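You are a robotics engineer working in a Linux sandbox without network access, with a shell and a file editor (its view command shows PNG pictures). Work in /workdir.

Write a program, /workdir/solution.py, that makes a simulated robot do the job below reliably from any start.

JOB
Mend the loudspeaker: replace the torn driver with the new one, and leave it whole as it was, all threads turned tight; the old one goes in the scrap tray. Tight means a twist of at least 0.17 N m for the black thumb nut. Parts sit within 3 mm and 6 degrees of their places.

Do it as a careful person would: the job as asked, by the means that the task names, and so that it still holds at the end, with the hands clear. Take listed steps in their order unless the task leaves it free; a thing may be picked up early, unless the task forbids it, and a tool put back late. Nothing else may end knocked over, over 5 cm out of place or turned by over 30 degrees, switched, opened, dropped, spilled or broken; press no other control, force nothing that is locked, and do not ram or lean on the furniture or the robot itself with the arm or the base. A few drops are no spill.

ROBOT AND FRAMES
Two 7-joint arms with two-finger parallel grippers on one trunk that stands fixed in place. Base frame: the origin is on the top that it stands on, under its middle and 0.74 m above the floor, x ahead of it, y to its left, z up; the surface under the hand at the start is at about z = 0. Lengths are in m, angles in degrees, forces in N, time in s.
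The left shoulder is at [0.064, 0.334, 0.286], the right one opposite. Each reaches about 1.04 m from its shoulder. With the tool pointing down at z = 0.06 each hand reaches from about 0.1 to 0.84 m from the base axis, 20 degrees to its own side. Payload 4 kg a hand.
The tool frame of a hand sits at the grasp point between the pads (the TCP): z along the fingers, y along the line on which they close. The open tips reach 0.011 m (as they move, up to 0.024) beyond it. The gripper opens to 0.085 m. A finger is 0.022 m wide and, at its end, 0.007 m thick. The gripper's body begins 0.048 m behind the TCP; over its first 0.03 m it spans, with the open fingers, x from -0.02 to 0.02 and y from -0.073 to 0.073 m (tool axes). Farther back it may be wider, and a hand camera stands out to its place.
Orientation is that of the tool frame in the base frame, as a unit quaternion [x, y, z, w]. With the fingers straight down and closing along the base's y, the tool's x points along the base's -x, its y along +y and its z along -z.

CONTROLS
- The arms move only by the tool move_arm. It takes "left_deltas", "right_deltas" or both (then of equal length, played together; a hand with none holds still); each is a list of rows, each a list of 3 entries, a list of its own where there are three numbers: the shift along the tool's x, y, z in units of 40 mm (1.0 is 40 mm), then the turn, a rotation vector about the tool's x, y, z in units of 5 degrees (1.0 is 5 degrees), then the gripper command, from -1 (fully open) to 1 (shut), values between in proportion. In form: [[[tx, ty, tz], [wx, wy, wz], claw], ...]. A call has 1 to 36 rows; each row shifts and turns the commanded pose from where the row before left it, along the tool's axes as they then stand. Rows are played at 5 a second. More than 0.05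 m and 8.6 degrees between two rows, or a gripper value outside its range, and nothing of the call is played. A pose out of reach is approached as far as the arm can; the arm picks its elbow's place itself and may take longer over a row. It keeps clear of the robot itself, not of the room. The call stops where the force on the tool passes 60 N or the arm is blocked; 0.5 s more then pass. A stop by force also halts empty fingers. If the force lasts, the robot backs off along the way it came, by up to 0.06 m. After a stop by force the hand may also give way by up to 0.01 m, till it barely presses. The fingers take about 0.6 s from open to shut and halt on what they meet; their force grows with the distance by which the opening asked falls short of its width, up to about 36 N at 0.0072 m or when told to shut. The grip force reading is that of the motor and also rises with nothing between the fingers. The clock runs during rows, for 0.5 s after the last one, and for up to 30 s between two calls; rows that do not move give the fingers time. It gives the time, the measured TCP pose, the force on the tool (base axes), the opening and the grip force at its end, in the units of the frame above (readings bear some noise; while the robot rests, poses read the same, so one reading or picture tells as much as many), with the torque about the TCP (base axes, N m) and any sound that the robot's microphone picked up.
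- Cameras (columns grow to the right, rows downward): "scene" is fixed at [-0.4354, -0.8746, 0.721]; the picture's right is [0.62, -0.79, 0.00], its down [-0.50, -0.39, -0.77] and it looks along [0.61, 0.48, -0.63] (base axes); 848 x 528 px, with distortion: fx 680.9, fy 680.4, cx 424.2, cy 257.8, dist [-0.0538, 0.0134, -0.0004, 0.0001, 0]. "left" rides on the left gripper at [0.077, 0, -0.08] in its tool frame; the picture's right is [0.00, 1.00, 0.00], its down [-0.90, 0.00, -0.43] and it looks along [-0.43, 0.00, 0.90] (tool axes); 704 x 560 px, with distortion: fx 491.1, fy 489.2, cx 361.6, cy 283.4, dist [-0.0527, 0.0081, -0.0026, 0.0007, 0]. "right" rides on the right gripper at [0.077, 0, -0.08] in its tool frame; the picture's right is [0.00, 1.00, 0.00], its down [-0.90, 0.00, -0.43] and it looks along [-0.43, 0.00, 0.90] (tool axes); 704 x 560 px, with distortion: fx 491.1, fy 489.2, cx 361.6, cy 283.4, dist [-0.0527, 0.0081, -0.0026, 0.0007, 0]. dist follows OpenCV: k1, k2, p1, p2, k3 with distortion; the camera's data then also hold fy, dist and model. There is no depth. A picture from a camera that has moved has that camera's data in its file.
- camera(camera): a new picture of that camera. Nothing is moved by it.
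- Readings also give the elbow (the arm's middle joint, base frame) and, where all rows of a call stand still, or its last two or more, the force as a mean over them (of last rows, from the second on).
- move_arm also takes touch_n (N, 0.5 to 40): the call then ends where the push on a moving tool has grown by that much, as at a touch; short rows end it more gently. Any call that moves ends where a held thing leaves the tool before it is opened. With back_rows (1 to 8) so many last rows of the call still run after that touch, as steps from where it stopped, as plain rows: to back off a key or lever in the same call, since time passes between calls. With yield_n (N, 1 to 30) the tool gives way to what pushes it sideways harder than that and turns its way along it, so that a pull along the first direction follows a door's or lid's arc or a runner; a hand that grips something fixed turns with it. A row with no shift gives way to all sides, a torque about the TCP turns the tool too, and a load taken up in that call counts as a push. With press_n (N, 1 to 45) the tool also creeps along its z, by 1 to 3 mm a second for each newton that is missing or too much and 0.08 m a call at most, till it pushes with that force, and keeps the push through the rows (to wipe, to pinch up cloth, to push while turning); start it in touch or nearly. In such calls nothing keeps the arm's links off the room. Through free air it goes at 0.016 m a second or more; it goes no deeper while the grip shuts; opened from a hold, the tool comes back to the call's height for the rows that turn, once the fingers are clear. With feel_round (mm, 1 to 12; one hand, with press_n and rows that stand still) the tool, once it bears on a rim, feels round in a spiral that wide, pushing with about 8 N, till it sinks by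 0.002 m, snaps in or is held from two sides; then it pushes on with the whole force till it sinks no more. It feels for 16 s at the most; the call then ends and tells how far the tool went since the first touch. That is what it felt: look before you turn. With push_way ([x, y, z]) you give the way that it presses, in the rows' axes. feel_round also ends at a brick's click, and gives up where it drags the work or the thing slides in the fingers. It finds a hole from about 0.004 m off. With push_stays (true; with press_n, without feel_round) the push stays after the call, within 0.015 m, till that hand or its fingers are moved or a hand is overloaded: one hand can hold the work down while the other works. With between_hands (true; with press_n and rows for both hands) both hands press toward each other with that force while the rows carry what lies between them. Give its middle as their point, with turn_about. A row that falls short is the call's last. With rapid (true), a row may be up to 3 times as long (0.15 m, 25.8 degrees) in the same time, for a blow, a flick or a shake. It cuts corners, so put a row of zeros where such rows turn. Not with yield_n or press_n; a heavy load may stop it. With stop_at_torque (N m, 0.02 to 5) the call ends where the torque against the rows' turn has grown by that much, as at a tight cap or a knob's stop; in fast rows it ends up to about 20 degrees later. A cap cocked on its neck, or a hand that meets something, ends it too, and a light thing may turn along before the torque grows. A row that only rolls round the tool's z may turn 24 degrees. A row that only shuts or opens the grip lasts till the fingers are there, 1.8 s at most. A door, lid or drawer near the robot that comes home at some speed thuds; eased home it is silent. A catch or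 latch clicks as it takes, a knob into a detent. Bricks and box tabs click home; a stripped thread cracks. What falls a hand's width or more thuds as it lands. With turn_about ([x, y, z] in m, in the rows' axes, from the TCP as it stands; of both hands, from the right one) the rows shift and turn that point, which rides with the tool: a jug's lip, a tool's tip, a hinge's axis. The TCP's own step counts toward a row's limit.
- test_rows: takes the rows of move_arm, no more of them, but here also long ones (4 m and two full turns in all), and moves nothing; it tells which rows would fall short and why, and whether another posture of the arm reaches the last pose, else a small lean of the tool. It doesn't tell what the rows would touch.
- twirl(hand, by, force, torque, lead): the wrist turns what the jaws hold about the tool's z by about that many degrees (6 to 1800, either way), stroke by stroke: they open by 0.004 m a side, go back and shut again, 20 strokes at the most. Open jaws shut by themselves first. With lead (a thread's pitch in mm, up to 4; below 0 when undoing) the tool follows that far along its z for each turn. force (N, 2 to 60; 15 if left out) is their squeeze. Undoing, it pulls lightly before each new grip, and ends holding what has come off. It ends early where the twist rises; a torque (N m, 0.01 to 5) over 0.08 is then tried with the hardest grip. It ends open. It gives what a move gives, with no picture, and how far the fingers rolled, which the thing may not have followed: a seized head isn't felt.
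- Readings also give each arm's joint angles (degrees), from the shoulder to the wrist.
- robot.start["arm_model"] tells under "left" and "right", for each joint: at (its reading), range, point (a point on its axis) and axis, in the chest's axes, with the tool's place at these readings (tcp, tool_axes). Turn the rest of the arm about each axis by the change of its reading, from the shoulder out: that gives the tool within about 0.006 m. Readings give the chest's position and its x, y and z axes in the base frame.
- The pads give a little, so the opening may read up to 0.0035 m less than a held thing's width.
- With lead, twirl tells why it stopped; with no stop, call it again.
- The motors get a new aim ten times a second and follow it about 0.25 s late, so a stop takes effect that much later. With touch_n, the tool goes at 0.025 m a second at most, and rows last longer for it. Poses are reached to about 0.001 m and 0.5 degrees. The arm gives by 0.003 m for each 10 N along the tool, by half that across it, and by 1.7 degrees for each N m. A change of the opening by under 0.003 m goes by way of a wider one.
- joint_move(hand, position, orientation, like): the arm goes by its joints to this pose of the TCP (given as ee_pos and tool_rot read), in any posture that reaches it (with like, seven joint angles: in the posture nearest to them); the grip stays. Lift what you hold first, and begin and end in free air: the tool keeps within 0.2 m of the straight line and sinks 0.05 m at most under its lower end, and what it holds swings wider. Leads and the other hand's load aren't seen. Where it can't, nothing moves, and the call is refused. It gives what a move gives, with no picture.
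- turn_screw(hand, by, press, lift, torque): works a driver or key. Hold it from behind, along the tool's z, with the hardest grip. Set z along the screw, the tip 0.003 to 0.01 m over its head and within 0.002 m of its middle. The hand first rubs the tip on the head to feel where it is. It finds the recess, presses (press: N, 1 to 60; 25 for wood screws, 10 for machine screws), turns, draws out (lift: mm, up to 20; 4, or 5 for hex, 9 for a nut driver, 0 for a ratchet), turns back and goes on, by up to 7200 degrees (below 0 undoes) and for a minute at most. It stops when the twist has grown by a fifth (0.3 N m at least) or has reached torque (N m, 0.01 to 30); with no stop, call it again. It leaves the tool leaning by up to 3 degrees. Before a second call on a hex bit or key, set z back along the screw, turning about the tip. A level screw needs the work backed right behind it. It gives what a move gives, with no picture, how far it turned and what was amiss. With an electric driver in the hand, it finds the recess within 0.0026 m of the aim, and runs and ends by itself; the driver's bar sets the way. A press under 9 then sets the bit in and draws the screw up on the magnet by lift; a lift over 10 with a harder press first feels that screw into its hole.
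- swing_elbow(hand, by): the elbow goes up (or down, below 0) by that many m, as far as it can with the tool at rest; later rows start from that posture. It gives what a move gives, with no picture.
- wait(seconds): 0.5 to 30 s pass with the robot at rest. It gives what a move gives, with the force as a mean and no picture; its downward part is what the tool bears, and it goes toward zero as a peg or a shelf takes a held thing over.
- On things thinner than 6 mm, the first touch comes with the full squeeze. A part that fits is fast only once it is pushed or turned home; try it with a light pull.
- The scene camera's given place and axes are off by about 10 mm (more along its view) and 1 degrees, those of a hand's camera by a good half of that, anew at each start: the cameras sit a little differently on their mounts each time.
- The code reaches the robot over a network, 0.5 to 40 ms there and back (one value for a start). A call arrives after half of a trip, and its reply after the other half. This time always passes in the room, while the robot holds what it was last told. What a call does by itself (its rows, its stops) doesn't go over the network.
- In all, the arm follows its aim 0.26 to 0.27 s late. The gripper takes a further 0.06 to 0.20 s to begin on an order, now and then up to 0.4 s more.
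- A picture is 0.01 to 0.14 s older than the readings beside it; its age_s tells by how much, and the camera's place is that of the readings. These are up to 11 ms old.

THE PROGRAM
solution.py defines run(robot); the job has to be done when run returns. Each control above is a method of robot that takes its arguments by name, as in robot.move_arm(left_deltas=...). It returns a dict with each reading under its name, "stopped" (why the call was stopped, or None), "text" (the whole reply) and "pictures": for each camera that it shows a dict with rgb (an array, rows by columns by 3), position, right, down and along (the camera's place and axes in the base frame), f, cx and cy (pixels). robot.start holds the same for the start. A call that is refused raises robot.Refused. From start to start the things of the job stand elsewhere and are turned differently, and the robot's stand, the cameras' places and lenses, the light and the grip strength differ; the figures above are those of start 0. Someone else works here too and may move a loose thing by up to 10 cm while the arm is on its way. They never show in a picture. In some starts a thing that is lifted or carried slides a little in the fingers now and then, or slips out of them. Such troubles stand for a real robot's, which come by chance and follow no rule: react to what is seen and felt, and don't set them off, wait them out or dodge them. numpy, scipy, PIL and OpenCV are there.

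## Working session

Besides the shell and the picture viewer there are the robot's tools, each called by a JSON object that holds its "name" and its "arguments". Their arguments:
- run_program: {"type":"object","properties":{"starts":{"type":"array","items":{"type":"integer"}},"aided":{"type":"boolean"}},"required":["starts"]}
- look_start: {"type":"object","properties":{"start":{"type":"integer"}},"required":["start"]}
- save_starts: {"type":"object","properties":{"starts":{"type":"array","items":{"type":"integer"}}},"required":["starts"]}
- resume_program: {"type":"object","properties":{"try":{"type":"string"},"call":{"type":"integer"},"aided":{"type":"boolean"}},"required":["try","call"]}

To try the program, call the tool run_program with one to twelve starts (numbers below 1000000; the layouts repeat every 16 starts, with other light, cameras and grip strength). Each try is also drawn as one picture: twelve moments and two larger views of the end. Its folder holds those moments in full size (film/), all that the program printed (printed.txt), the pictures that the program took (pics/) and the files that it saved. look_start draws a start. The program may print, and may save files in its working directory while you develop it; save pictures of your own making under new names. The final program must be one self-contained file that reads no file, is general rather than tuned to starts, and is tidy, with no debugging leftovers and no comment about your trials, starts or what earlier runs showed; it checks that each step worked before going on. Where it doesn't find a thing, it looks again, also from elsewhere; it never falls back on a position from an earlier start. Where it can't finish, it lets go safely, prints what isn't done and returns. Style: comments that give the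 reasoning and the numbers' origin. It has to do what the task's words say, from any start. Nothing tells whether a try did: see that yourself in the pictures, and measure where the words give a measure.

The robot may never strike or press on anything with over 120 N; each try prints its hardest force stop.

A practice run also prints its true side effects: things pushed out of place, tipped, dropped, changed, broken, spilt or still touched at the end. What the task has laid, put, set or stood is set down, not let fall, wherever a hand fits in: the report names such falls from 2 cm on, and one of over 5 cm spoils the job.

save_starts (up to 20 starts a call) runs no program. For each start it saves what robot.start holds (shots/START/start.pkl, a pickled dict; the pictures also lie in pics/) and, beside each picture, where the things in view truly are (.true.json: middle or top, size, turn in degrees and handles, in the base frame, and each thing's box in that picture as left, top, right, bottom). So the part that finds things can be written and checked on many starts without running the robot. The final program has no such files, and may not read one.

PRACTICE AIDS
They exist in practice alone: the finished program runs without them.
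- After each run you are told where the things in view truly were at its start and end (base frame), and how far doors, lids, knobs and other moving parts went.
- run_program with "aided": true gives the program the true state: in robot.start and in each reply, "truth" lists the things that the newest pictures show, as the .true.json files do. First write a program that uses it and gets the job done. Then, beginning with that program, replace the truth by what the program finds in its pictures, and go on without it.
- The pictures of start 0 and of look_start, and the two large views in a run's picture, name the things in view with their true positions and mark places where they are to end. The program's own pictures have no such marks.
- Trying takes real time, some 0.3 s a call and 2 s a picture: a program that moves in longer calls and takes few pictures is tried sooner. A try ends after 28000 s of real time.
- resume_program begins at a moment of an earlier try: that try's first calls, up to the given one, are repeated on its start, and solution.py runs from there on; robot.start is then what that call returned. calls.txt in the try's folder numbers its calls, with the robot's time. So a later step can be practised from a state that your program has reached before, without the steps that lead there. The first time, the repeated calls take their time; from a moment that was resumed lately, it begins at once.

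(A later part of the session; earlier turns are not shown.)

```bash
cd /workdir; cat dev/src/f_scout.py
```

```text
# ---------------------------------------------------------------- finding things

def camera_poses(target, yaws, tilts, distances, sides=0):
    """Tool poses that show target at some distances, and some focal lengths to the side. It is
    held a little above the picture's middle, clear of the fingers."""
    yaw, tilt, distance, side = np.stack(np.meshgrid(yaws, tilts, distances, sides), -1).reshape(-1, 4).T
    sight = np.c_[side, np.full(len(side), -0.06), np.ones(len(side))] * distance[:, None]
    return poses_with(CAMERA + sight @ CAMERA_AXES.T, target, yaw, tilt), np.c_[distance, side]


class Scout(Pilot):
    """Finds the things of the job in the cameras' pictures, and finds them again."""

    def hide_arms(self, picture, pieces):
        """The links' shapes are rough, so what has a colour within them is not hidden."""
        picture.hidden |= picture.cover(pieces) & ~(picture.wood | picture.red | picture.yellow)

    def look(self, arm):
        picture = Picture(self.robot.camera(camera=arm.side)["pictures"][arm.side], arm.mount)
        self.hide_arms(picture, arm.covers()[:1] + self.other(arm).covers())
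        picture.hidden |= picture.cover([piece @ arm.axes.T + arm.place for piece in hand_pieces(arm.width)[:4]])
        return picture

    def hints(self, thing):
        """Where the scene camera, which is good to a few cm, sees something like it."""
        picture = Picture(self.robot.camera(camera="scene")["pictures"]["scene"])
        self.hide_arms(picture, [piece for arm in self.arms for piece in arm.covers()])
        tone = table_tone([picture], PROBES)
        if tone is None:
            return []
        table, middle = picture.table(tone), np.array([0.15, 0])
        if thing is self.bench.new:
            return [spot for spot in seeds(picture, picture.yellow, 0.032, 0.036, middle, 0.85, 0.3)
                    if picture.sample(table, circle(0.06, 0, spot), 0.5).mean() > 0.3][:3]
        outline, colour, period = (BOX, picture.wood, 90) if thing is BOX else (TRAY, picture.red, 180)
        return [pose[:2] for _, pose in find_boxes(picture, outline, colour, table, middle, 0.85, period)[:3]]

    def view(self, target, distances, lowest=0.0):
        """Take a hand's camera to where it sees target well; returns the arm and its picture."""
        poses, _ = camera_poses(target, np.arange(-180, 180, 15), (-15, 0, 12, 25, 35), distances)
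        poses = poses[poses[:, 2] >= lowest]
        against = 5 * self.bench.screens(placed(CAMERA[None], poses)[:, 0], target) - poses[:, 4] / 25
        holding = [arm for arm in self.arms if arm.hold]

        def go():
            options = []
            for arm in holding or self.arms:
                own = arm.unwound(poses)
                # A change of arms takes time; the first to work is the one that is nearer.
                change = 4 * (arm is not self.busy) if self.busy else 20 * length(target[:2] - arm.column)
                cost = self.cost(arm, own, arm.width) + arm.effort(own) + against + change
                options.append((cost.min(), arm, own[cost.argmin()]))
            cost, arm, pose = min(options, key=lambda option: option[0])
            if np.isinf(cost):
                raise NoWay("no camera gets there")
            self.travel(arm, pose)
            return arm, self.look(arm)
        return persist(go)

    def roam(self, spots):
        """Pictures from high above some spots, each with its bare table, which goes on the map."""
        for spot in spots:
            target = np.r_[spot[:2], 0]
            if from_stands(target) < 0.02:
                continue
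            try:
                arm, picture = self.view(target, (0.44, 0.48, 0.54), HIGH)
            except NoWay:
                continue
            if arm.tone is None:
                probes = [circle(radius, 0, spot[:2]) for radius in (0.1, 0.14, 0.18)]
                arm.tone = table_tone([picture], np.concatenate([PROBES, *probes]))
            if arm.tone is not None:
                table = picture.table(arm.tone)
                self.bench.carve(picture, table)
                yield picture, table

    def search(self, thing, last):
        """Pictures of ever more places where a thing may be: where it was, where the scene
        camera hints at it, and all round the cabinet (or the robot, if that isn't known)."""
        def spots():
            if last is not None:
                yield last
            hints = self.hints(thing) if thing in (BOX, TRAY, self.bench.new) else []
            yield from hints
            for spot in hints[:1] if last is None else [last]:
                yield from circle(0.12, 0, spot[:2], 4)
            if self.bench.cabinet is None:
                for arm in self.arms:
                    yield from arm.column + 0.22 * heading(arm.outward(arm.pose) + np.array([0, 55, -55, -110, 110]))
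            else:
                for radius, count in ((0.2, 6), (0.38, 10)):
                    yield from circle(radius, 0, self.bench.cabinet[:2], count)
        return self.roam(spots())

    def see_cabinet(self, picture):
        pose, shares = fit(picture, [BOX], standing(0), self.bench.cabinet, (0.01, 0.01, 5))
        if shares[0] > 0.55:
            self.bench.set_cabinet(pose)
        return shares[0] > 0.55

    def see_tray(self, picture):
        pose, shares = fit(picture, [TRAY], standing(0), self.bench.tray, (0.01, 0.01, 5))
        if shares[0] > 0.55:
            self.bench.tray = pose
        return shares[0] > 0.55

    def see_part(self, picture, part):
        seen = fit_part(picture, part.kind, part.foot, part.yaw)
        if seen is not None:
            part.foot, part.yaw = seen
        return seen is not None

    def see_hold(self, arm, picture):
        """Measure how the part sits in the fingers, and keep it out of the rest of the picture."""
        hold = arm.hold
        if not arm.grips(hold.part.kind) or not fit_hold(picture, hold, arm.axes, arm.place):
            raise Dropped(f"{hold.part.name} is not in the fingers as it should be")
        axes, foot = arm.axes @ hold.axes(), arm.place + arm.axes @ hold.foot
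        pieces = hold.part.kind.outlines[0].pieces + [MAGNET] * (hold.part.kind is DRIVER)
        picture.hidden |= picture.cover([piece @ axes.T + foot for piece in pieces])

    def find_cabinet(self):
        bench = self.bench
        for picture, table in self.search(BOX, bench.cabinet):
            for _, guess in find_boxes(picture, BOX, picture.wood, table, picture.place, 0.5, 90):
                # The camera may still be 1 cm off its given place, so the height is left open.
                pose, shares = fit(picture, [BOX], standing(0), np.r_[guess, 0], (0.01, 0.01, 8, 0.008))
                # The box looks the same from four sides; only one has no wood where the studs are.
                feet = np.concatenate([circle(0.001, CABINET_TOP + 0.002, stud, 6) for stud in STUDS])
                wood = [picture.sample(picture.wood, feet @ spin(pose[2] + turn).T + pose[[0, 1, 3]], 0.5).mean()
                        for turn in (0, 90, 180, 270)]
                if shares[0] > 0.55 and abs(pose[3]) < 0.025 and np.diff(np.sort(wood))[0] > 0.2:
                    bench.set_cabinet(pose[:3] + (0, 0, 90 * np.argmin(wood)))
                    bench.refresh()
                    return
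        raise Trouble("the cabinet is not to be seen")

    def spot_tray(self, picture, table):
        for _, guess in find_boxes(picture, TRAY, picture.red, table, picture.place, 0.5, 180):
            pose, shares = fit(picture, [TRAY], standing(0), np.r_[guess, 0], (0.01, 0.01, 8, 0.008))
            if shares[0] > 0.55 and abs(pose[3]) < 0.025:
                self.bench.tray = pose[:3]
                return True
        return False

    def find_tray(self):
        if not any(self.spot_tray(*seen) for seen in self.search(TRAY, self.bench.tray)):
            raise Trouble("the scrap tray is not to be seen")
        self.bench.refresh()

    def likely(self, picture, table, part, near, reach):
        """Spots with something like the part on them and table round them, the nearest first."""
        bench, kind = self.bench, part.kind
        others = [other for other in bench.loose() if other is not part]

        def allowed(points):
            free = from_edges(points, bench.cabinet, CABINET_HALF) > 0
            for other in others:
                free &= length(points[:, :2] - other.foot[:2]) > other.kind.radius
            if part is bench.new:
                return free
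            return free & bench.bare[cell_of(points)] & (from_edges(points, bench.tray, TRAY_HALF) > 0)

        image, z, size = {bench.new: (picture.yellow, 0.032, 0.036), bench.ring: (picture.red, 0.01, 0.06)}.get(
            part, (~table, 0.7 * kind.height, kind.width * 1.3))
        spots = [spot for spot in seeds(picture, image, z, size, near, reach, 0.35, allowed)
                 if picture.sample(table, circle(kind.radius + 0.025, 0, spot), 0.5).mean() > 0.3]
        return sorted(spots, key=lambda spot: length(spot - near[:2]))

    def find_part(self, part, near):
        """Find a loose part that isn't where it was thought to be, and look at it closely."""
        part.foot, tried = None, []
        for picture, table in self.search(part, near):
            for spot in self.likely(picture, table, part, picture.place if near is None else near, 0.4)[:4]:
                if any(length(spot - other) < 0.02 for other in tried):
                    continue
                tried.append(spot)
                try:
                    arm, close = self.view(np.r_[spot, 0.02], (0.2, 0.24, 0.28))
                except NoWay:
                    continue
                table = close.table(arm.tone) if arm.tone is not None else close.smooth
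                for guess in [*self.likely(close, table, part, spot, 0.025)[:1], spot]:
                    seen = fit_part(close, part.kind, np.r_[guess, 0], part.yaw)
                    if seen is not None:
                        part.foot, part.yaw = seen
                        self.bench.refresh()
                        return
        raise Trouble(f"{part.name} is not to be seen")

    def calibrate(self, arm):
        """Find the camera's true seat, which is some 6 mm and 0.6 degrees from the given one:
        look at the grille's holes from very different places, and make the views agree."""
        grille = self.bench.grille
        poses, sights = camera_poses(grille.foot + UP * GRILLE.height, np.arange(-180, 180, 15),
                                     (-12, 0, 15, 30), (0.14, 0.22), (-0.25, 0, 0.25))
        poses = arm.unwound(poses)
        cost = self.cost(arm, poses, arm.width)
        good = cost < cost.min() + 3
        poses, traits = poses[good], np.c_[poses[:, 3:] / (70, 30), sights / (0.06, 0.5)][good]
        chosen = [cost[good].argmin()] if good.any() else []
        while 0 < len(chosen) < 8:
            chosen.append(length(traits[:, None] - traits[chosen]).min(1).argmax())
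        views = []
        for pose in sorted(poses[chosen], key=lambda pose: pose[3] * np.sign(poses[:, 3].mean() - arm.pose[3])):
            try:
                self.travel(arm, pose)
            except Replan:
                continue
            picture = self.look(arm)
            match = match_dots(picture, spin(grille.yaw), grille.foot, 0.02)
            if match is not None:
                views.append((picture, *match[2:]))
        if len(views) < 5:
            raise Trouble(f"the {arm.side} camera has too few views of the grille")
        leeway = np.r_[np.full(3, 0.006), np.full(3, 0.01), 0.02, 0.02, 10]
        guess = np.r_[np.zeros(6), grille.foot[:2], grille.yaw]

        def errors(scaled):
            values, misses = guess + scaled * leeway, [scaled]
            axes, foot = standing(grille.foot[2])(values[6:])
            for picture, points, pixels in views:
                picture.remount(values[:6])
                misses.append((picture.pixel(points @ axes.T + foot) - pixels).ravel())
            return np.concatenate(misses)

        best = least_squares(errors, np.zeros(9), loss="soft_l1", f_scale=0.5)
        if best.fun.std() > 1:    # px; a third of that is usual
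            raise Trouble("the grille moved while it was looked at")
        arm.mount = (best.x * leeway)[:6]

    def survey(self):
        """Find cabinet, tray and new driver, and the bare table between them."""
        bench = self.bench
        self.find_cabinet()
        if not self.busy.mount.any():
            self.calibrate(self.busy)
        driver = []
        for picture, table in self.roam([bench.cabinet, *circle(0.2, 0, bench.cabinet[:2], 6)]):
            self.see_cabinet(picture)
            if bench.tray is None:
                self.spot_tray(picture, table)
            driver += self.likely(picture, table, bench.new, bench.cabinet, 0.5)
            bench.refresh()
        if bench.tray is None:
            self.find_tray()
        self.find_part(bench.new, driver[0] if driver else None)
```

```bash
cd /workdir; cat dev/src/g_job.py; cat dev/src/z_dev.py; cat dev/build.sh
```

```text
# ---------------------------------------------------------------- the job

ON_TABLE, IN_TRAY, IN_PLACE = "on the table", "in the scrap tray", "in its place"
YAWS = np.arange(0, 360, 5)
TILTS = (0, 6, -6, 12, -12, 18, -18, 24, -24, 30, -30, 36, -36)
# Where a part won't go in, it is tried twice where it is seen to belong, then 1 and 2 mm off.
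NUDGES = np.r_[np.zeros((2, 3)), circle(0.001, 0, count=4), circle(0.002, 0, count=6)]


def hover(poses, foot):
    """The poses from which a part is looked at: 35 mm up, and over the cabinet high enough
    for the part to pass the nuts, whose tops are at 0.125 at the most."""
    return raised(poses, 0.035 if foot[2] < 0.04 else max(0.13 - foot[2], 0.035))


class Job(Scout):

    # ---- planning

    def grips_at(self, arm, hold, feet, yaws):
        """The hand's poses with a part's foot at feet, and what speaks against each."""
        poses = arm.unwound(hold.poses(feet, yaws))
        cost = self.cost(arm, poses, hold.part.kind.width + SPARE, but=hold.part)
        return poses, cost + 0.3 * arm.strain(hover(poses, np.atleast_2d(feet)[0]))

    def goals(self, part, where):
        """Places for a part's foot, and what speaks against each."""
        if where is ON_TABLE:
            return self.bench.spots(part.kind)
        foot = np.r_[self.bench.tray[:2], TRAY_FLOOR] if where is IN_TRAY else self.bench.in_cabinet(part.socket)
        return foot[None], np.zeros(1)

    def best_placing(self, arm, hold, goals, yaws):
        """The cost, the pose and the foot of the best way to set a part down."""
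        if not len(goals[0]):
            return np.inf, None, None
        feet, yaw = np.repeat(goals[0], len(yaws), 0), np.tile(yaws, len(goals[0]))
        poses, cost = self.grips_at(arm, hold, feet, yaw)
        cost += np.repeat(goals[1], len(yaws))
        return cost.min(), poses[cost.argmin()], feet[cost.argmin()]

    def plan_pick(self, part, where, choices):
        """The best arm and grip to take a part somewhere, of choices (arm, tilt). Returns the
        arm, the hold, the pose that takes it, and the pose and the foot that set it down."""
        goals, best, least = self.goals(part, where), None, np.inf
        for arm, tilt in choices:
            hold = Hold.planned(part, tilt)
            takes, cost = self.grips_at(arm, hold, part.foot, YAWS)
            cost += 1.5 * (arm is not self.busy) + 0.3 * arm.effort(takes)
            if cost.min() >= least:
                continue
            if part.kind is GRILLE and where is IN_PLACE:    # it goes back the way round it was
                puts, more = self.grips_at(arm, hold, goals[0][0], YAWS + self.bench.cabinet[2] - part.yaw)
                cost += more
                put, foot = puts[cost.argmin()], goals[0][0]
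            else:
                more, put, foot = self.best_placing(arm, hold, goals, YAWS[::4] if where is ON_TABLE else YAWS)
                cost += more
            if cost.min() < least:
                best, least = (arm, hold, takes[cost.argmin()], put, foot), cost.min()
        if best is None:
            raise NoWay(f"no grip brings {part.name} {where}")
        return best

    def plan_turning(self, nut, choices):
        """The arm, the hold and the yaws for strokes that are long and easy, of 192 degrees at
        the most: in longer ones the arm swings its elbow far out to help the wrist."""
        seat, best, least = self.bench.in_cabinet(nut.socket), None, np.inf
        for arm, tilt in choices:
            hold = Hold.planned(nut, tilt)
            yaws = bearing(seat[:2] - arm.column) + np.arange(-20, 21) * ROW_TURN
            cost = self.grips_at(arm, hold, seat, yaws)[1] + abs(tilt) / 4 + 0.5 * (arm is not self.busy)
            if not nut.mounted and not arm.hold:
                cost += self.grips_at(arm, hold, nut.foot, YAWS[::2])[1].min()
            for rows in range(6, 25):
                worst = np.lib.stride_tricks.sliding_window_view(cost, rows + 1).max(1) + 80 / rows
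                if worst.min() < least:
                    best, least = (arm, hold, yaws[worst.argmin():][:rows + 1]), worst.min()
        if best is None:
            raise NoWay(f"no hand can turn {nut.name}")
        return best

    def turning_choices(self):
        return [(arm, tilt) for tilt in (0, 5, -5, 10, -10) for arm in self.arms]

    def ready(self, arm):
        """An arm's camera is measured before the arm first works. Then the plan is made anew."""
        if not arm.mount.any():
            self.calibrate(arm)
            raise Replan("the arm has been elsewhere meanwhile")

    # ---- taking and setting down

    def close_in(self, arm, hold, yaw):
        """From above a part, look at it and bring the open fingers round it."""
        part, kind = hold.part, hold.part.kind
        arm.grip(kind.width + SPARE)
        picture = self.look(arm)
        if part.mounted and not self.see_cabinet(picture):
            self.find_cabinet()
            raise Replan("the cabinet was moved")
        # A nut on its stud is best placed by the cabinet, whose long edges fit to 0.1 mm.
        if not (part.mounted and kind is NUT) and not self.see_part(picture, part):
            if part.mounted:
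                raise Trouble(f"{part.name} is not to be seen in the cabinet")
            self.find_part(part, part.foot)
            raise Replan(f"{part.name} was moved")
        pose = arm.unwound(hold.poses(part.foot, yaw))[0]
        arm.move(raised(pose, arm.pose[2] - pose[2]))
        arm.home_in(raised(pose, kind.height - kind.grip + 0.006))
        if arm.creep(pose[2]):
            raise Trouble(f"the fingers met something beside {part.name}")

    def shut(self, arm, part):
        arm.grip(0)
        if not arm.grips(part.kind):
            raise Trouble(f"the fingers shut to {arm.width:.3f} on {part.name}")

    def take_up(self, arm, hold):
        """Lift the gripped part; False if it holds fast, and then the hand is where it was."""
        part, pose = hold.part, arm.pose
        foot = (part.foot - arm.place) @ arm.axes * (1, 0, 1)    # the fingers centre it
        turn = part.yaw - arm.measured()[3]
        # The cabinet tips at a pull of 4 N on a stud, so begin very gently.
        if part.mounted and (arm.creep(pose[2] + 0.004, 0.0006, 2.5)
                             or arm.creep(pose[2] + part.kind.entry - part.kind.seat + 0.004)):
            arm.move(pose, step=0.002)
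            return False
        above = hover(pose, part.foot)
        arm.hold, part.foot, part.mounted = Hold(part, foot, hold.tilt, turn), None, False
        self.bench.refresh()
        arm.move(above, step=0.01)
        self.see_hold(arm, self.look(arm))
        return True

    def pick(self, part, where, choices):
        def go():
            arm, hold, take, put, foot = self.plan_pick(part, where, choices)
            self.ready(arm)
            above = hover(take, part.foot)
            self.travel(arm, above, [take, *self.route(arm, above, hover(put, foot)), put])
            self.close_in(arm, hold, take[3])
            return arm, hold
        arm, hold = persist(go)
        self.shut(arm, part)
        if not self.take_up(arm, hold):
            raise Trouble(f"{part.name} is stuck")
        return arm

    def aim(self, arm, where, foot, yaw):
        """Look at the held part and at its goal; returns the foot and the yaw for it now."""
        bench, hold, picture = self.bench, arm.hold, self.look(arm)
        self.see_hold(arm, picture)
        if where is ON_TABLE:
            patch = np.concatenate([circle(share * hold.part.kind.radius, 0, foot[:2]) for share in (0.4, 0.8, 1.2)])
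            odd = picture.red | picture.wood | picture.yellow | (picture.darkness(151) > 0.45)
            if picture.sample(odd, patch).mean() > 0.1:
                bench.shunned.append(foot)
                raise Replan("something is on that spot")
            return foot, yaw
        if not (self.see_tray if where is IN_TRAY else self.see_cabinet)(picture):
            (self.find_tray if where is IN_TRAY else self.find_cabinet)()
            raise Replan("the goal was moved")
        if hold.part.kind is GRILLE:
            yaw = bench.cabinet[2] - hold.turn
        return self.goals(hold.part, where)[0][0], yaw

    def lower(self, arm, where, yaws=YAWS):
        """Carry the held part to its goal and lower it till it rests there."""
        hold, kind = arm.hold, arm.hold.part.kind
        clear = 0.004 + (kind.entry - kind.seat if where is IN_PLACE else 0.004)

        def go():
            tried = YAWS[::4] if where is ON_TABLE else yaws
            if kind is GRILLE and where is IN_PLACE:
                tried = [self.bench.cabinet[2] - hold.turn]
            cost, pose, foot = self.best_placing(arm, hold, self.goals(hold.part, where), tried)
            if np.isinf(cost):
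                raise NoWay(f"{hold.part.name} cannot be set down {where} in this grip")
            self.travel(arm, hover(pose, foot), [pose])
            foot, yaw = self.aim(arm, where, foot, pose[3])
            for nudge in NUDGES:
                arm.move(raised(arm.unwound(hold.poses(foot, yaw))[0], clear), step=0.015)
                if where is IN_PLACE:
                    foot, yaw = self.aim(arm, where, foot, yaw)
                pose = arm.unwound(hold.poses(foot + nudge, yaw))[0]
                arm.home_in(raised(pose, clear))
                touched = arm.creep(pose[2] - 0.006)
                # A part that catches on the way in stays at least 4 mm too high.
                if touched and arm.place[2] - pose[2] < 0.0023:
                    return foot
                arm.move(raised(pose, clear), step=0.003)
                if where is not IN_PLACE:
                    self.bench.shunned.append(foot)
                    arm.move(hover(pose, foot), step=0.015)
                    raise Replan("something is under the part")
            raise Trouble(f"{hold.part.name} will not go in")
        return persist(go)

    def let_go(self, arm, foot, mounted):
        part, turn = arm.hold.part, arm.hold.turn
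        part.foot, part.yaw, part.mounted = foot, arm.measured()[3] + turn, mounted
        arm.hold = None
        self.bench.refresh()

    def put(self, arm, where):
        """Set the held part down, let go, and see that it is there."""
        part = arm.hold.part
        foot = self.lower(arm, where)
        self.let_go(arm, foot, where is IN_PLACE)
        arm.grip(part.kind.width + SPARE)
        arm.move(hover(arm.pose, foot), step=0.01)
        picture = self.look(arm)
        if part.mounted and self.see_cabinet(picture):
            foot = part.foot
        if not self.see_part(picture, part) or length(part.foot - foot) > (0.002 if part.mounted else 0.01):
            raise Trouble(f"{part.name} is not seen {where}")

    def holder(self, part):
        return next((arm for arm in self.arms if arm.hold and arm.hold.part is part), None)

    def bring(self, part, where):
        """Take a part somewhere, by way of the table if no one grip will do for both ends."""
        choices = [(arm, tilt) for tilt in TILTS for arm in self.arms]
        for _ in range(3):
            try:
                return self.put(self.holder(part) or self.pick(part, where, choices), where)
            except NoWay:
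                if part.foot is not None:
                    self.bench.shunned.append(part.foot)
                self.put(self.holder(part) or self.pick(part, ON_TABLE, choices), ON_TABLE)
        raise NoWay(f"no grip brings {part.name} {where}")

    # ---- the nuts

    def stroke(self, arm, hold, yaws, turn=ROW_TURN, torque=None):
        """Turn a gripped nut through some yaws; True if that much torque ended the stroke."""
        nut, before = hold.part, arm.measured()[3]
        poses = hold.poses(nut.foot, yaws)
        poses[:, 2] = arm.pose[2] + PITCH * (poses[:, 3] - arm.pose[3]) / 360
        stopped = arm.play(arm.steps(poses, 0.04, turn), **({"stop_at_torque": torque} if torque else {}))
        nut.undone += arm.measured()[3] - before
        return stopped

    def regrip(self, arm, hold, yaws):
        """Let go of a nut, turn the hand back through some yaws, and grip the nut again."""
        arm.grip(NUT.width + 0.008)
        arm.move(*hold.poses(hold.part.foot, yaws))
        self.shut(arm, hold.part)

    def grip_nut(self, nut, end):
        """Grip a nut on its stud, with the hand at that end (0 or -1) of its stroke."""
        def go():
            arm, hold, yaws = self.plan_turning(nut, self.turning_choices())
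            self.ready(arm)
            poses = hold.poses(nut.foot, yaws)[::-1 if end else 1]
            self.travel(arm, hover(poses[0], nut.foot), [*poses, hover(poses[-1], nut.foot)])
            self.close_in(arm, hold, yaws[end])
            return arm, hold, yaws
        arm, hold, yaws = persist(go)
        self.shut(arm, nut)
        return arm, hold, yaws

    def unscrew(self, nut):
        """Seen from above, a nut comes off as the yaw grows. Past its thread it only spins."""
        if nut.mounted:
            arm, hold, yaws = self.grip_nut(nut, 0)
            while True:
                self.stroke(arm, hold, yaws[1:])
                if nut.undone > NUT_TURNS * 360 + 120 and self.take_up(arm, hold):
                    break
                if nut.undone > (NUT_TURNS + 4) * 360:
                    raise Trouble(f"{nut.name} does not come off")
                self.regrip(arm, hold, yaws[-2::-1])
        if self.holder(nut):
            self.put(self.holder(nut), ON_TABLE)

    def screw_on(self, nut):
        if nut.mounted:
            arm, hold, yaws = self.grip_nut(nut, -1)
        else:
            arm = self.holder(nut)
            arm, hold, yaws = self.plan_turning(nut, [(arm, arm.hold.tilt)] if arm else self.turning_choices())
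            if not arm.hold:
                self.pick(nut, IN_PLACE, [(arm, hold.tilt)])
            held = arm.hold
            self.let_go(arm, self.lower(arm, IN_PLACE, yaws[-1:]), True)
            nut.undone = NUT_TURNS * 360
            # The first stroke is made before the fingers let go, so that the thread has it.
            self.stroke(arm, held, yaws[-2::-1], torque=0.1)
            self.regrip(arm, hold, yaws[yaws > arm.pose[3]])
        while not self.stroke(arm, hold, yaws[-2::-1], torque=0.1):
            if nut.undone < -3 * 360:
                raise Trouble(f"{nut.name} turns and turns")
            self.regrip(arm, hold, yaws[1:])
        if nut.undone > 360:
            raise Trouble(f"{nut.name} jams {nut.undone:.0f} degrees before its seat")
        self.tighten(arm, hold, yaws)
        arm.grip(NUT.width + SPARE)
        arm.move(hover(arm.pose, nut.foot), step=0.01)

    def tighten(self, arm, hold, yaws):
        """0.17 N m is asked for. The wrist's reading scatters by 0.025, so go slowly to 0.27,
        from a fresh grip. Weak fingers may slip before that; then 0.22 has to do."""
        for torque in (0.27, 0.27, 0.22):
            self.regrip(arm, hold, np.r_[yaws[yaws > arm.pose[3]], yaws[-1]])
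            if self.stroke(arm, hold, yaws[-7:-6], 1.5, torque):
                return
        raise Trouble(f"{hold.part.name} does not get tight")

    # ---- all in order

    def recover(self):
        """After a mishap, free the fingers, draw back, and find again what was lost."""
        for arm in self.arms:
            lost = arm.hold.part if arm.hold and not arm.grips(arm.hold.part.kind) else None
            if lost:
                arm.hold = None
            if not arm.hold and arm.opening == 0:
                arm.grip(min(arm.width + SPARE, FULL_OPENING))
            self.rise(arm, 0.2)
            if lost:
                self.find_part(lost, arm.place)

    def steps(self):
        bench = self.bench
        return [("find the things", self.survey),
                *((f"take off {nut.name}", partial(self.unscrew, nut)) for nut in bench.nuts),
                *((f"put {part.name} {where}", partial(self.bring, part, where)) for part, where in (
                    (bench.grille, ON_TABLE), (bench.ring, ON_TABLE), (bench.torn, IN_TRAY),
                    (bench.new, IN_PLACE), (bench.ring, IN_PLACE), (bench.grille, IN_PLACE))),
                *((f"screw on {nut.name}", partial(self.screw_on, nut)) for nut in bench.nuts)]

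    def mend(self):
        steps = self.steps()
        for number, (name, step) in enumerate(steps):
            if not self.attempt(name, step):
                print("Not done:", "; ".join(name for name, _ in steps[number:]))
                break
        else:
            print("The loudspeaker is mended.")
        self.attempt("take the hands away", self.stand_back)

    def attempt(self, name, step):
        for count in range(4):
            for arm in self.arms:
                arm.refused.clear()
            try:
                if count:
                    self.recover()
                step()
                return True
            except (Trouble, self.robot.Refused) as trouble:
                print(f"Trying to {name}: {trouble}")
        return False

    def stand_back(self):
        for arm in self.arms:
            if arm.hold:
                self.put(arm, ON_TABLE)
            self.rise(arm, 0.26)


def run(robot):
    Job(robot).mend()


# ================================================================ dev wrapper
import pickle, time, traceback, os, json, glob, builtins
np.set_printoptions(precision=3, suppress=True, linewidth=200)
LOG = open('log.txt', 'w')
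ST = dict(t=0, calls=0, pics=0, truth=[], cpu=time.process_time())
def log(*a): builtins.print('%6.1f' % ST['t'], *a, file=LOG, flush=True)
def print(*a): log('PRINT', *a); builtins.print('%.0f' % ST['t'], *a)
def P(p): return '(%.1f %.1f %.1f y%.1f t%.1f)' % (*(p[:3] * 1000), *p[3:])
def mm(v): return None if v is None else np.round(np.array(v) * 1000, 1)
class Spy:
    def __init__(s, robot): s.r = robot; s.start = robot.start; s.Refused = robot.Refused
    def __getattr__(s, name):
        def call(**k):
            ST['calls'] += 1
            try: rep = getattr(s.r, name)(**k)
            except s.Refused as e: log('REFUSED', name, e); raise
            ST['t'] = rep.get('time_s', ST['t'])
            if name == 'camera':
                ST['pics'] += 1; ST['truth'] = rep.get('truth', [])
            snd = [v for kk, v in rep.items() if ('sound' in kk or 'heard' in kk) and v]
            if snd: log('SOUND', snd)
            if name == 'test_rows' and 'every row' not in rep['text']: log('   test:', rep['text'][-400:].replace('\n', ' | '))
            if name == 'swing_elbow': log('   swing', k['hand'], np.round(rep[k['hand'] + '_joint angles']))
            if name == 'move_arm':
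                side = 'left' if 'left_deltas' in k else 'right'
                if rep['stopped'] and 'asked' not in rep['stopped']: log('   STOP', rep['stopped'], rep[side + '_ee_pos'], rep[side + '_ft_force'], rep[side + '_gripper_width'])
                ex = [l for l in rep['text'].split('\n') if not l.startswith(('left_', 'right_', 'chest', 'time_s', 'stopped')) and 'joints allow' not in l and l.strip()]
                if ex: log('   text', ex)
                if length(np.array(rep[side + '_ft_force'])) > 9: log('   FORCE', rep[side + '_ft_force'], rep[side + '_ee_pos'])
            return rep
        return call
NAMES = {'nut': 'black thumb nut', 'grille': 'round grille', 'ring': 'red spacer ring', 'torn': 'torn driver', 'new': 'new driver'}
def true_of(name, near):
    key = next((v for k, v in NAMES.items() if k in name), name)
    c = [t for t in ST['truth'] if key in t['name'] and 'centre' in t]
    if not c or near is None: return None
    t = min(c, key=lambda t: length(np.array(t['centre'][:2]) - near[:2]))
    ft = np.r_[t['centre'][:2], t['foot_top_z'][0]]
    if 'grille' in key: ft[:2] -= spin(t['yaw'])[:2, :2] @ [0, 0.0092]
    if 'cabinet' in key: ft[:2] += spin(t['yaw'])[:2, :2] @ [0, 0.0067]
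    return ft, t['yaw'], t['tilt']
def err(name, foot, yaw=None):
    t = true_of(name, foot)
    return '' if t is None else ' | err %s yaw %s tilt %s' % (mm(foot - t[0]), t[1] if yaw is None else '%.1f' % wrap(yaw - t[1]), t[2])
def spy(cls, name, text):
    old = getattr(cls, name)
    def new(s, *a, **k):
        r = old(s, *a, **k)
        try:
            t = text(s, r, *a, **k)
            if t is not None: log(' ', name, t)
        except Exception: log('LOGFAIL', name, traceback.format_exc())
        return r
    setattr(cls, name, new)
def keep(s, pic, arm):
    pickle.dump(dict(pic={**pic.data, 'rgb': cv2.imencode('.png', pic.data['rgb'])[1]}, hidden=np.packbits(pic.hidden), mount=arm.mount, p=arm.place, R=arm.axes, w=arm.width, tone=arm.tone, truth=ST['truth'],
                     hold=arm.hold and (arm.hold.foot, arm.hold.tilt, arm.hold.turn)), open('cam_%06.1f.pkl' % ST['t'], 'wb'))
_fit = fit
def fit(*a, **k):
    r = _fit(*a, **k); ST['shares'] = np.round(r[1], 2); return r
_init = Replan.__init__
Replan.__init__ = lambda s, *a: (log('   replan:', *a), _init(s, *a))[1]
NoWay.__init__ = lambda s, *a: (log('   noway:', *a), _init(s, *a))[1]
spy(Scout, 'look', keep)
spy(Scout, 'hints', lambda s, r, thing: [mm(x) for x in r])
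spy(Pilot, 'drive', lambda s, r, arm, way, onward=(): f"{arm.side} {P(way[-1])} top {max(w[2] for w in way):.2f} q {np.round(arm.joints[:3])} elb {length(arm.elbow - arm.links(arm.pose[None])[0, 1]):.2f}")
spy(Scout, 'see_cabinet', lambda s, r, p: f"{r} {ST['shares']} {mm(s.bench.cabinet[:2])} {s.bench.cabinet[2]:.2f}" + err('cabinet', np.r_[s.bench.cabinet[:2], 0], s.bench.cabinet[2]))
spy(Scout, 'find_cabinet', lambda s, r: f"{ST['shares']} {s.bench.cabinet} tone {s.busy.tone:.3f}" + err('cabinet', np.r_[s.bench.cabinet[:2], 0], s.bench.cabinet[2]))
spy(Scout, 'see_tray', lambda s, r, p: f"{r} {ST['shares']} {s.bench.tray}" + err('scrap tray', np.r_[s.bench.tray[:2], 0], s.bench.tray[2]))
spy(Scout, 'spot_tray', lambda s, r, p, t: f"{ST['shares']} {s.bench.tray}" + err('scrap tray', np.r_[s.bench.tray[:2], 0], s.bench.tray[2]) if r else None)
spy(Scout, 'see_part', lambda s, r, p, part: f"{part.name} {r} {ST['shares']} {mm(part.foot)}" + err(part.name, part.foot, part.yaw if part.kind is GRILLE else None))
spy(Scout, 'find_part', lambda s, r, part, near: f"{part.name} {ST['shares']} {mm(part.foot)}" + err(part.name, part.foot))
spy(Scout, 'likely', lambda s, r, p, t, part, *a: f"{part.name} {[mm(x) for x in r]}" if r else None)
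spy(Scout, 'see_hold', lambda s, r, arm, p: f"{arm.hold.part.name} {ST['shares']} foot-plan {mm(arm.hold.foot - Hold.planned(arm.hold.part, arm.pose[4]).foot)} dtilt {arm.hold.tilt - arm.pose[4]:.1f} w {arm.width}" + err(arm.hold.part.name, arm.place + arm.axes @ arm.hold.foot))
spy(Scout, 'calibrate', lambda s, r, arm: f"{arm.side} {mm(arm.mount[:3])} {np.degrees(arm.mount[3:])} n {ST.get('n')} rms {ST.get('rms'):.2f}")
_ls = least_squares
def least_squares(*a, **k):
    r = _ls(*a, **k); ST['rms'] = r.fun.std(); ST['n'] = len(r.fun) // 2; return r
spy(Arm, 'creep', lambda s, r, z, *a: f"{r} to {z*1000:.1f} at {P(s.measured())} f {s.force}")
spy(Job, 'plan_pick', lambda s, r, part, where, ch: f"{part.name} {where} {r[0].side} {P(r[2])} {P(r[3])}")
spy(Job, 'plan_turning', lambda s, r, nut, ch: f"{nut.name} {r[0].side} tilt {r[1].tilt} {r[2][0]:.0f}..{r[2][-1]:.0f}")
spy(Job, 'stroke', lambda s, r, arm, hold, *a, **k: f"{r} {hold.part.undone:.0f} off {mm(arm.place - arm.pose[:3])} f {arm.force} q3 {arm.joints[2]:.0f} w {arm.width}" if r or DEV.get('strokes') else None)
def save(job, k):
    b = job.bench
    pickle.dump(dict(k=k, calls=ST['calls'], bench={n: getattr(b, n) for n in ('cabinet', 'tray', 'shunned', 'open_spots')}, empty=np.packbits(b.empty),
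                     parts=[(p.mounted, p.foot, p.yaw, p.undone) for p in b.parts], arms=[(a.mount, a.tone, a.opening) for a in job.arms], busy=job.busy and job.busy.side,
                     where=[a.place for a in job.arms]), open('state_%02d.pkl' % k, 'wb'))
def restore(job, d):
    b = job.bench; b.__dict__.update(d['bench']); b.empty = np.unpackbits(d['empty'])[:b.empty.size].reshape(b.empty.shape) > 0
    for p, v in zip(b.parts, d['parts']): p.mounted, p.foot, p.yaw, p.undone = v
    for a, v in zip(job.arms, d['arms']): a.mount, a.tone, a.opening = v
    job.busy = next((a for a in job.arms if a.side == d['busy']), None); b.refresh()
def run(robot):
    job = Job(Spy(robot)); steps = job.steps(); first = 0; ST['t'] = robot.start['time_s']
    if DEV.get('state'):
        ds = [pickle.load(open(f, 'rb')) for f in glob.glob(DEV['state'])]
        d = min(ds, key=lambda d: sum(length(a.place - w) for a, w in zip(job.arms, d['where']))); restore(job, d); first = d['k']
    def wrapped(k, name, step):
        def go():
            log('STEP', k, name, 'calls', ST['calls'], 'cpu %.0f' % (time.process_time() - ST['cpu'])); save(job, k)
            step()
        return name, go
    chosen = [wrapped(k, *s) for k, s in enumerate(steps) if k >= first and k in DEV.get('steps', range(99))]
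    job.steps = lambda: chosen + ([('probe', lambda: probe(job))] if DEV.get('probe') else [])
    try: job.mend()
    except Exception: log(traceback.format_exc()); builtins.print(traceback.format_exc()[-600:])
    save(job, 99); log('END calls', ST['calls'], 'pics', ST['pics'], 'cpu %.0f' % (time.process_time() - ST['cpu']))
#!/bin/sh
# build.sh 'DEV=dict(...)' [extra file]
cd /workdir; cat dev/src/[a-z]_*.py $2 > solution.py; echo "$1" >> solution.py; python3 -m py_compile solution.py
```

```bash
cd /workdir; cat dev/src/b_vision.py
```

```text
# ---------------------------------------------------------------- pictures

class Picture:
    """A picture with its camera. mount is the correction of a hand camera's seat: a shift
    and a rotation vector (radians) in the camera's axes."""

    def __init__(self, data, mount=np.zeros(6)):
        self.data = data
        self.size = np.array(data["rgb"].shape[1::-1])
        self.focal = np.array([data["f"], data.get("fy", data["f"])])
        self.middle = np.array([data["cx"], data["cy"]])
        self.dist = np.array(data.get("dist", np.zeros(5)), float)
        self.hidden = np.zeros(data["rgb"].shape[:2], np.uint8)
        self.remount(mount)

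    def remount(self, mount):
        given = Rotation.from_matrix(np.c_[self.data["right"], self.data["down"], self.data["along"]])
        self.place = np.array(self.data["position"]) + given.apply(mount[:3])
        self.axes = (given * Rotation.from_rotvec(mount[3:])).as_matrix()

    def ideal(self, points):
        """Where points would show without the lens's distortion, in focal lengths."""
        seen = (points - self.place) @ self.axes
        return seen[..., :2] / np.maximum(seen[..., 2:], 0.005)

    def pixel(self, points):
        x, y = np.moveaxis(self.ideal(points), -1, 0)
        k1, k2, p1, p2, k3 = self.dist
        r = np.minimum(x * x + y * y, 2)
        gain = 1 + r * (k1 + r * (k2 + r * k3))
        return self.middle + self.focal * np.stack(
            [x * gain + 2 * p1 * x * y + p2 * (r + 2 * x * x),
             y * gain + p1 * (r + 2 * y * y) + 2 * p2 * x * y], -1)

    def rays(self, pixels):
        matrix = np.r_[np.c_[np.diag(self.focal), self.middle], [UP]]
        ideal = cv2.undistortPoints(np.reshape(pixels, (-1, 1, 2)), matrix, self.dist)[:, 0]
        return np.c_[ideal, np.ones(len(ideal))] @ self.axes.T

    def sample(self, image, points, outside=0.0):
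        """The image's values where points show, and outside where they are not in view."""
        pixels = np.rint(self.pixel(points))
        inside = ((pixels >= 3) & (pixels < self.size - 3)).all(-1)
        column, row = np.moveaxis(np.clip(pixels, 0, self.size - 1).astype(int), -1, 0)
        return np.where(inside & (self.hidden[row, column] == 0), image[row, column], outside)

    def shows(self, points):
        return self.sample(self.hidden, points, 1) == 0

    def cover(self, pieces):
        """The pixels taken up by convex pieces, with a seam of 3 px for blur."""
        mask = np.zeros_like(self.hidden)
        for piece in pieces:
            ahead = piece[(piece - self.place) @ self.axes[:, 2] > 0.01]
            if len(ahead):
                corners = np.clip(self.pixel(ahead), -5000, 5000).astype(np.int32)
                cv2.fillConvexPoly(mask, cv2.convexHull(corners), 1)
        return cv2.dilate(mask, np.ones((7, 7), np.uint8))

    @cached_property
    def layers(self):
        """Ratios of colours, which shade and exposure leave alone, and the brightness."""
        r, g, b = cv2.split(cv2.GaussianBlur(self.data["rgb"].astype(np.float32), (0, 0), 0.8))
        grey = (r + g + b) / 3
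        warm, red = (r - b) / (r + b + 20), (r - g) / (r + g + 20)
        return {"warm": warm, "red": red, "grey": grey,
                "wood": warm - 3 * np.maximum(red - 0.5 * warm - 0.04, 0),    # warm, but not red
                "light": grey / (cv2.GaussianBlur(grey, (0, 0), 8) + 10)}

    # Under any of the lights, (warm, red) is about (0.35, 0.14) for the cabinet's wood,
    # (0.5, 0.08) for the new cone and (0.58, 0.53) for tray and ring; greys stay under 0.15.
    @cached_property
    def wood(self):
        warm, red = self.layers["warm"], self.layers["red"]
        return (warm > 0.2) & (red > 0.27 * warm) & (red < 0.62 * warm)

    @cached_property
    def yellow(self):
        return (self.layers["warm"] > 0.33) & (self.layers["red"] < 0.29 * self.layers["warm"])

    @cached_property
    def red(self):
        return self.layers["red"] > 0.33

    def darkness(self, span):
        """How much darker a pixel is than what lies round it, for spots under span px."""
        grey = self.layers["grey"]
        return 1 - grey / (2 + cv2.morphologyEx(grey, cv2.MORPH_CLOSE, np.ones((span, span), np.uint8)))

    @cached_property
    def dots(self):
        """The middles of all small, dark, roundish spots."""
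        _, _, stats, middles = cv2.connectedComponentsWithStats((self.darkness(23) > 0.35).astype(np.uint8))
        area = stats[:, cv2.CC_STAT_AREA]
        box = stats[:, cv2.CC_STAT_WIDTH] * stats[:, cv2.CC_STAT_HEIGHT]
        return middles[(area > 8) & (area < 350) & (area > 0.6 * box)]

    @cached_property
    def smooth(self):
        """Pixels without pattern or edge: the table has neither, floor and print have."""
        rough = cv2.GaussianBlur(np.abs(cv2.Laplacian(self.layers["light"], -1, ksize=3)), (0, 0), 2)
        return rough < max(0.05, 2 * np.percentile(rough, 20))

    @cached_property
    def tone(self):
        return cv2.GaussianBlur(self.layers["warm"], (0, 0), 2)

    def table(self, tone):
        """Pixels of bare table, whose warmth in this camera is tone. Paper, wall and robot
        are warmer by about 0.06; shadows take away less than half of the light."""
        mask = self.smooth & (np.abs(self.tone - tone) < 0.032) & (self.hidden == 0)
        if not mask.any():
            return mask
        shade = self.layers["grey"] / np.median(self.layers["grey"][mask])
        return mask & (shade > 0.55) & (shade < 1.5)


def table_tone(pictures, probes):
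    """The table's warmth, from probes most of which lie on it. It is the bluest thing there."""
    values = np.concatenate([p.sample(np.where(p.smooth & (p.layers["grey"] > 45), p.tone, np.nan),
                                      probes, np.nan) for p in pictures])
    values = values[values < 0.15]
    if len(values) < 20:
        return None
    return np.median(values[np.abs(values - np.percentile(values, 20)) < 0.025])


def silhouette(picture, piece):
    """A convex piece's rim as the camera sees it: its corners, those that follow them, and
    the outward normals in the picture."""
    ideal = picture.ideal(piece)
    first = cv2.convexHull(ideal.astype(np.float32), returnPoints=False)[:, 0]
    second = np.roll(first, -1)
    along = ideal[second] - ideal[first]
    return first, second, along[:, ::-1] * (1, -1) / (length(along)[:, None] + 1e-12)


def rim_points(picture, outline, axes, foot):
    """Points on an outline, 4 px apart, in the thing's frame, with their normals."""
    placed = [piece @ axes.T + foot for piece in outline.pieces]
    rims = [silhouette(picture, piece) for piece in placed]
    points, normals = [], []
    for own, (first, second, normal) in enumerate(rims):
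        ideal = picture.ideal(placed[own])
        run = np.r_[0, np.cumsum(length(ideal[second] - ideal[first]) * picture.focal[0] + 1e-9)]
        marks = np.arange(0, run[-1], max(4, run[-1] / 400))
        side = np.searchsorted(run, marks, "right") - 1
        part = ((marks - run[side]) / np.diff(run)[side])[:, None]
        local = outline.pieces[own][first[side]] * (1 - part) + outline.pieces[own][second[side]] * part
        seen = picture.ideal(local @ axes.T + foot)
        keep = np.ones(len(local), bool)
        for other, (corners, _, outward) in enumerate(rims):
            if other != own:
                beyond = ((seen[:, None] - picture.ideal(placed[other][corners])) * outward).sum(-1)
                beyond = beyond.max(1) * picture.focal[0]
                keep &= beyond < -1 if outline.window else beyond > 1
        points.append(local[keep])
        normals.append(normal[side][keep])
    return np.concatenate(points), np.concatenate(normals)


def edge_offsets(picture, outline, pixels, normals, reach):
    """How far out along each normal the picture has its edge (px); nan where it has none."""
    if not len(pixels):
        return np.zeros(0)
    steps = np.arange(-reach - 3, reach + 3.1, 0.5)
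    lines = (pixels[:, None] + normals[:, None] * steps[:, None]).astype(np.float32)
    values = cv2.remap(picture.layers[outline.layer], lines[..., 0], lines[..., 1],
                       cv2.INTER_LINEAR, borderMode=cv2.BORDER_REPLICATE)
    fall = -2 * ndimage.gaussian_filter1d(values, 1.5, axis=1, order=1)
    fall = outline.sign * fall if outline.sign else np.abs(fall)
    peak = (fall >= np.roll(fall, 1, 1)) & (fall >= np.roll(fall, -1, 1)) & (np.abs(steps) <= reach)
    # Of two edges the nearer one is liked better. Grain alone stays under 0.015 a pixel.
    merit = np.where(peak & (fall > 0.018), fall * (1 - 0.4 * (steps / reach) ** 2), 0)
    best = np.clip(merit.argmax(1), 1, len(steps) - 2)
    before, at, after = (fall[np.arange(len(best)), best + k] for k in (-1, 0, 1))
    offsets = steps[best] + 0.25 * (before - after) / np.minimum(before - 2 * at + after, -1e-9)
    return np.where(merit.max(1) > 0, offsets, np.nan)


def fit(picture, outlines, place, guess, leeway, reach=14):
    """Lay outlines onto the picture's edges. place(values) gives the thing's axes and foot;
    the values stay within about leeway of guess. Returns them and, for each outline, the
    share of its visible points that lie on an edge (0 if hardly any are visible)."""
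    guess, leeway = np.array(guess, float), np.array(leeway, float)
    scaled = np.zeros(len(guess))

    def project(points, scaled):
        axes, foot = place(guess + scaled * leeway)
        return picture.pixel(points @ axes.T + foot)

    def measure(span):
        axes, foot = place(guess + scaled * leeway)
        for outline in outlines:
            points, normals = rim_points(picture, outline, axes, foot)
            visible = picture.shows(points @ axes.T + foot)
            points, normals = points[visible], normals[visible]
            yield points, normals, edge_offsets(picture, outline, project(points, scaled), normals, span)

    for span in (reach, reach, reach / 2, 4, 3):
        points, normals, offsets = map(np.concatenate, zip(*measure(span)))
        found = ~np.isnan(offsets)
        points, normals, offsets = points[found], normals[found], offsets[found]
        start = project(points, scaled)
        slope = np.stack([((project(points, scaled + 0.01 * unit) - start) * normals).sum(1) / 0.01
                          for unit in np.eye(len(guess))], 1)
        step = np.zeros(len(guess))
        for scale in np.geomspace(span, span / 4, 5):    # points far off the rest fade out
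            weight = 1 / (1 + ((offsets - slope @ step) / scale) ** 2) ** 2
            step = np.linalg.solve((slope.T * weight) @ slope + np.eye(len(guess)),
                                   (slope.T * weight) @ offsets - scaled)
        scaled = scaled + step
    shares = [np.mean(np.abs(offsets) < 1.5) if len(offsets) > 5 else 0.0 for _, _, offsets in measure(3)]
    return guess + scaled * leeway, np.array(shares)


def standing(z):
    """place() for an upright thing with its foot at height z; the values are x, y, and if
    wanted the yaw and a rise."""
    return lambda values: (spin(sum(values[2:3])), np.array([*values[:2], z + sum(values[3:])]))


def match_dots(picture, axes, foot, reach):
    """Find the grille's holes within reach of where a pose has them. Returns the grille's
    shift and turn in that pose's frame, and the matched DOTS with their pixels; or None."""
    if len(picture.dots) < 30:
        return None
    eye, rays = (picture.place - foot) @ axes, picture.rays(picture.dots) @ axes
    spots = (eye + rays * (GRILLE.height - eye[2]) / rays[:, 2:])[:, :2]
    tree, best = cKDTree(spots), None
    pattern = np.c_[DOTS[:, :2], np.ones(len(DOTS))]
    crowded = tree.query_ball_point(spots, 4.6 * DOT_STEP, return_length=True) >= 30
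    for middle in spots[crowded & (length(spots) < reach)]:
        # Round the middle hole lies a hexagon, which gives the scale and the turn.
        gaps, nearest = tree.query(middle, 7)
        six = np.exp(6j * np.radians(bearing(spots[nearest[1:]] - middle))).sum()
        turn, scale = np.degrees(np.angle(six)) / 6 - 30, gaps[1:].mean() / DOT_STEP
        turn = wrap(turn, 60)
        if not 0.8 < scale < 1.2:
            continue
        mapping = np.r_[scale * spin(turn)[:2, :2].T, [middle]]
        for count in (19, 37, 61, 61):
            gaps, nearest = tree.query(pattern[:count] @ mapping)
            hit = np.flatnonzero(gaps < 0.0011)
            if len(hit) < 10:
                break
            mapping = np.linalg.lstsq(pattern[hit], spots[nearest[hit]], rcond=None)[0]
        if len(hit) >= (34 if best is None else len(best[2]) + 1):
            best = middle, turn, DOTS[hit], picture.dots[nearest[hit]]
    return best


def fit_dots(picture, place, guess, leeway, points, pixels):
    def errors(scaled):
        axes, foot = place(guess + scaled * leeway)
        return np.r_[(picture.pixel(points @ axes.T + foot) - pixels).ravel(), scaled]
    return guess + least_squares(errors, np.zeros(len(guess)), loss="soft_l1").x * leeway


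def seeds(picture, image, z, size, near, reach, least, allowed=lambda points: True):
    """Places within reach of near where a patch of that size at height z is rich in image."""
    step = size / 6
    line = np.arange(-reach, reach + step, step)
    grid = block(near[0] + line, near[1] + line, z)
    rich = ndimage.uniform_filter(picture.sample(image, grid).reshape(len(line), -1), 5).ravel()
    rich *= (length(grid[:, :2] - near[:2]) < reach) & allowed(grid)
    found = []
    while rich.max() > least and len(found) < 12:
        best = grid[rich.argmax(), :2]
        patch = (length(grid[:, :2] - best) < 0.7 * size) & (rich > 0.9 * rich.max())
        found.append(grid[patch, :2].mean(0))
        rich[length(grid[:, :2] - best) < size] = 0
    return found


def beside(picture, outline, axes, foot, distance):
    """Points that show that far outside an outline (inside, if distance is below 0)."""
    points, normals = rim_points(picture, outline, axes, foot)
    keep = slice(None, None, max(1, len(points) // 40))
    return points[keep] @ axes.T + foot + distance * normals[keep] @ picture.axes[:, :2].T


def find_boxes(picture, outline, colour, table, near, reach, period):
    """Cabinets or trays within reach of near, as (score, (x, y, yaw)), the best first. The
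    colour must fill the outline, and round it must be table: that rules out the leaflet's
    drawings and the wooden table next door. period is the shape's symmetry."""
    found = []
    shifts = block(*[np.arange(-0.06, 0.061, 0.006)] * 2, 0)[:, None]
    around = table.astype(np.float32) - colour
    for seed in seeds(picture, colour, 0.7 * outline.pieces[0][:, 2].max(), 0.1, near, reach, 0.25):
        best = (0, None)
        seam = max(0.011, 9 * length(picture.place - np.r_[seed, 0]) / picture.focal[0])
        for yaw in range(0, period, 10):
            inner, outer = (beside(picture, outline, spin(yaw), np.r_[seed, 0], d) for d in (-0.007, seam))
            score = (np.maximum(picture.sample(around, outer + shifts, 0.3).mean(1), 0)
                     * picture.sample(colour, inner + shifts, 0.3).mean(1))
            if score.max() > best[0]:
                best = score.max(), np.r_[seed + shifts[score.argmax(), 0, :2], yaw]
        if best[0] > 0.2:
            found.append(best)
    found.sort(key=lambda item: -item[0])
    return [(score, pose) for k, (score, pose) in enumerate(found)
            if all(length(pose[:2] - other[:2]) > 0.12 for _, other in found[:k])]


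def fit_part(picture, kind, foot, yaw=0.0, reach=14):
    """Foot and yaw of an upright part close to foot, or None."""
    if kind is GRILLE:
        match = match_dots(picture, spin(yaw), foot, reach * 0.0006)
        if match is None:
            return None
        guess = np.r_[foot[:2] + spin(yaw)[:2, :2] @ match[0], yaw + match[1]]
        values = fit_dots(picture, standing(foot[2]), guess, np.array([0.01, 0.01, 10]), *match[2:])
        # The holes repeat every 60 degrees and the lugs every 120: see which way these lie.
        turns = (0, -60 * np.sign(match[1] or 1))
        lugs = [fit(picture, [LUGS], standing(foot[2]), values + (0, 0, turn),
                    (1e-5, 1e-5, 0.01), 4)[1][0] for turn in turns]
        return np.r_[values[:2], foot[2]], values[2] + turns[int(lugs[1] > lugs[0] + 0.08)]
    values, shares = fit(picture, kind.outlines, standing(foot[2]), foot[:2], (0.01, 0.01), reach)
    return (np.r_[values, foot[2]], yaw) if shares.min() > 0.55 else None
```

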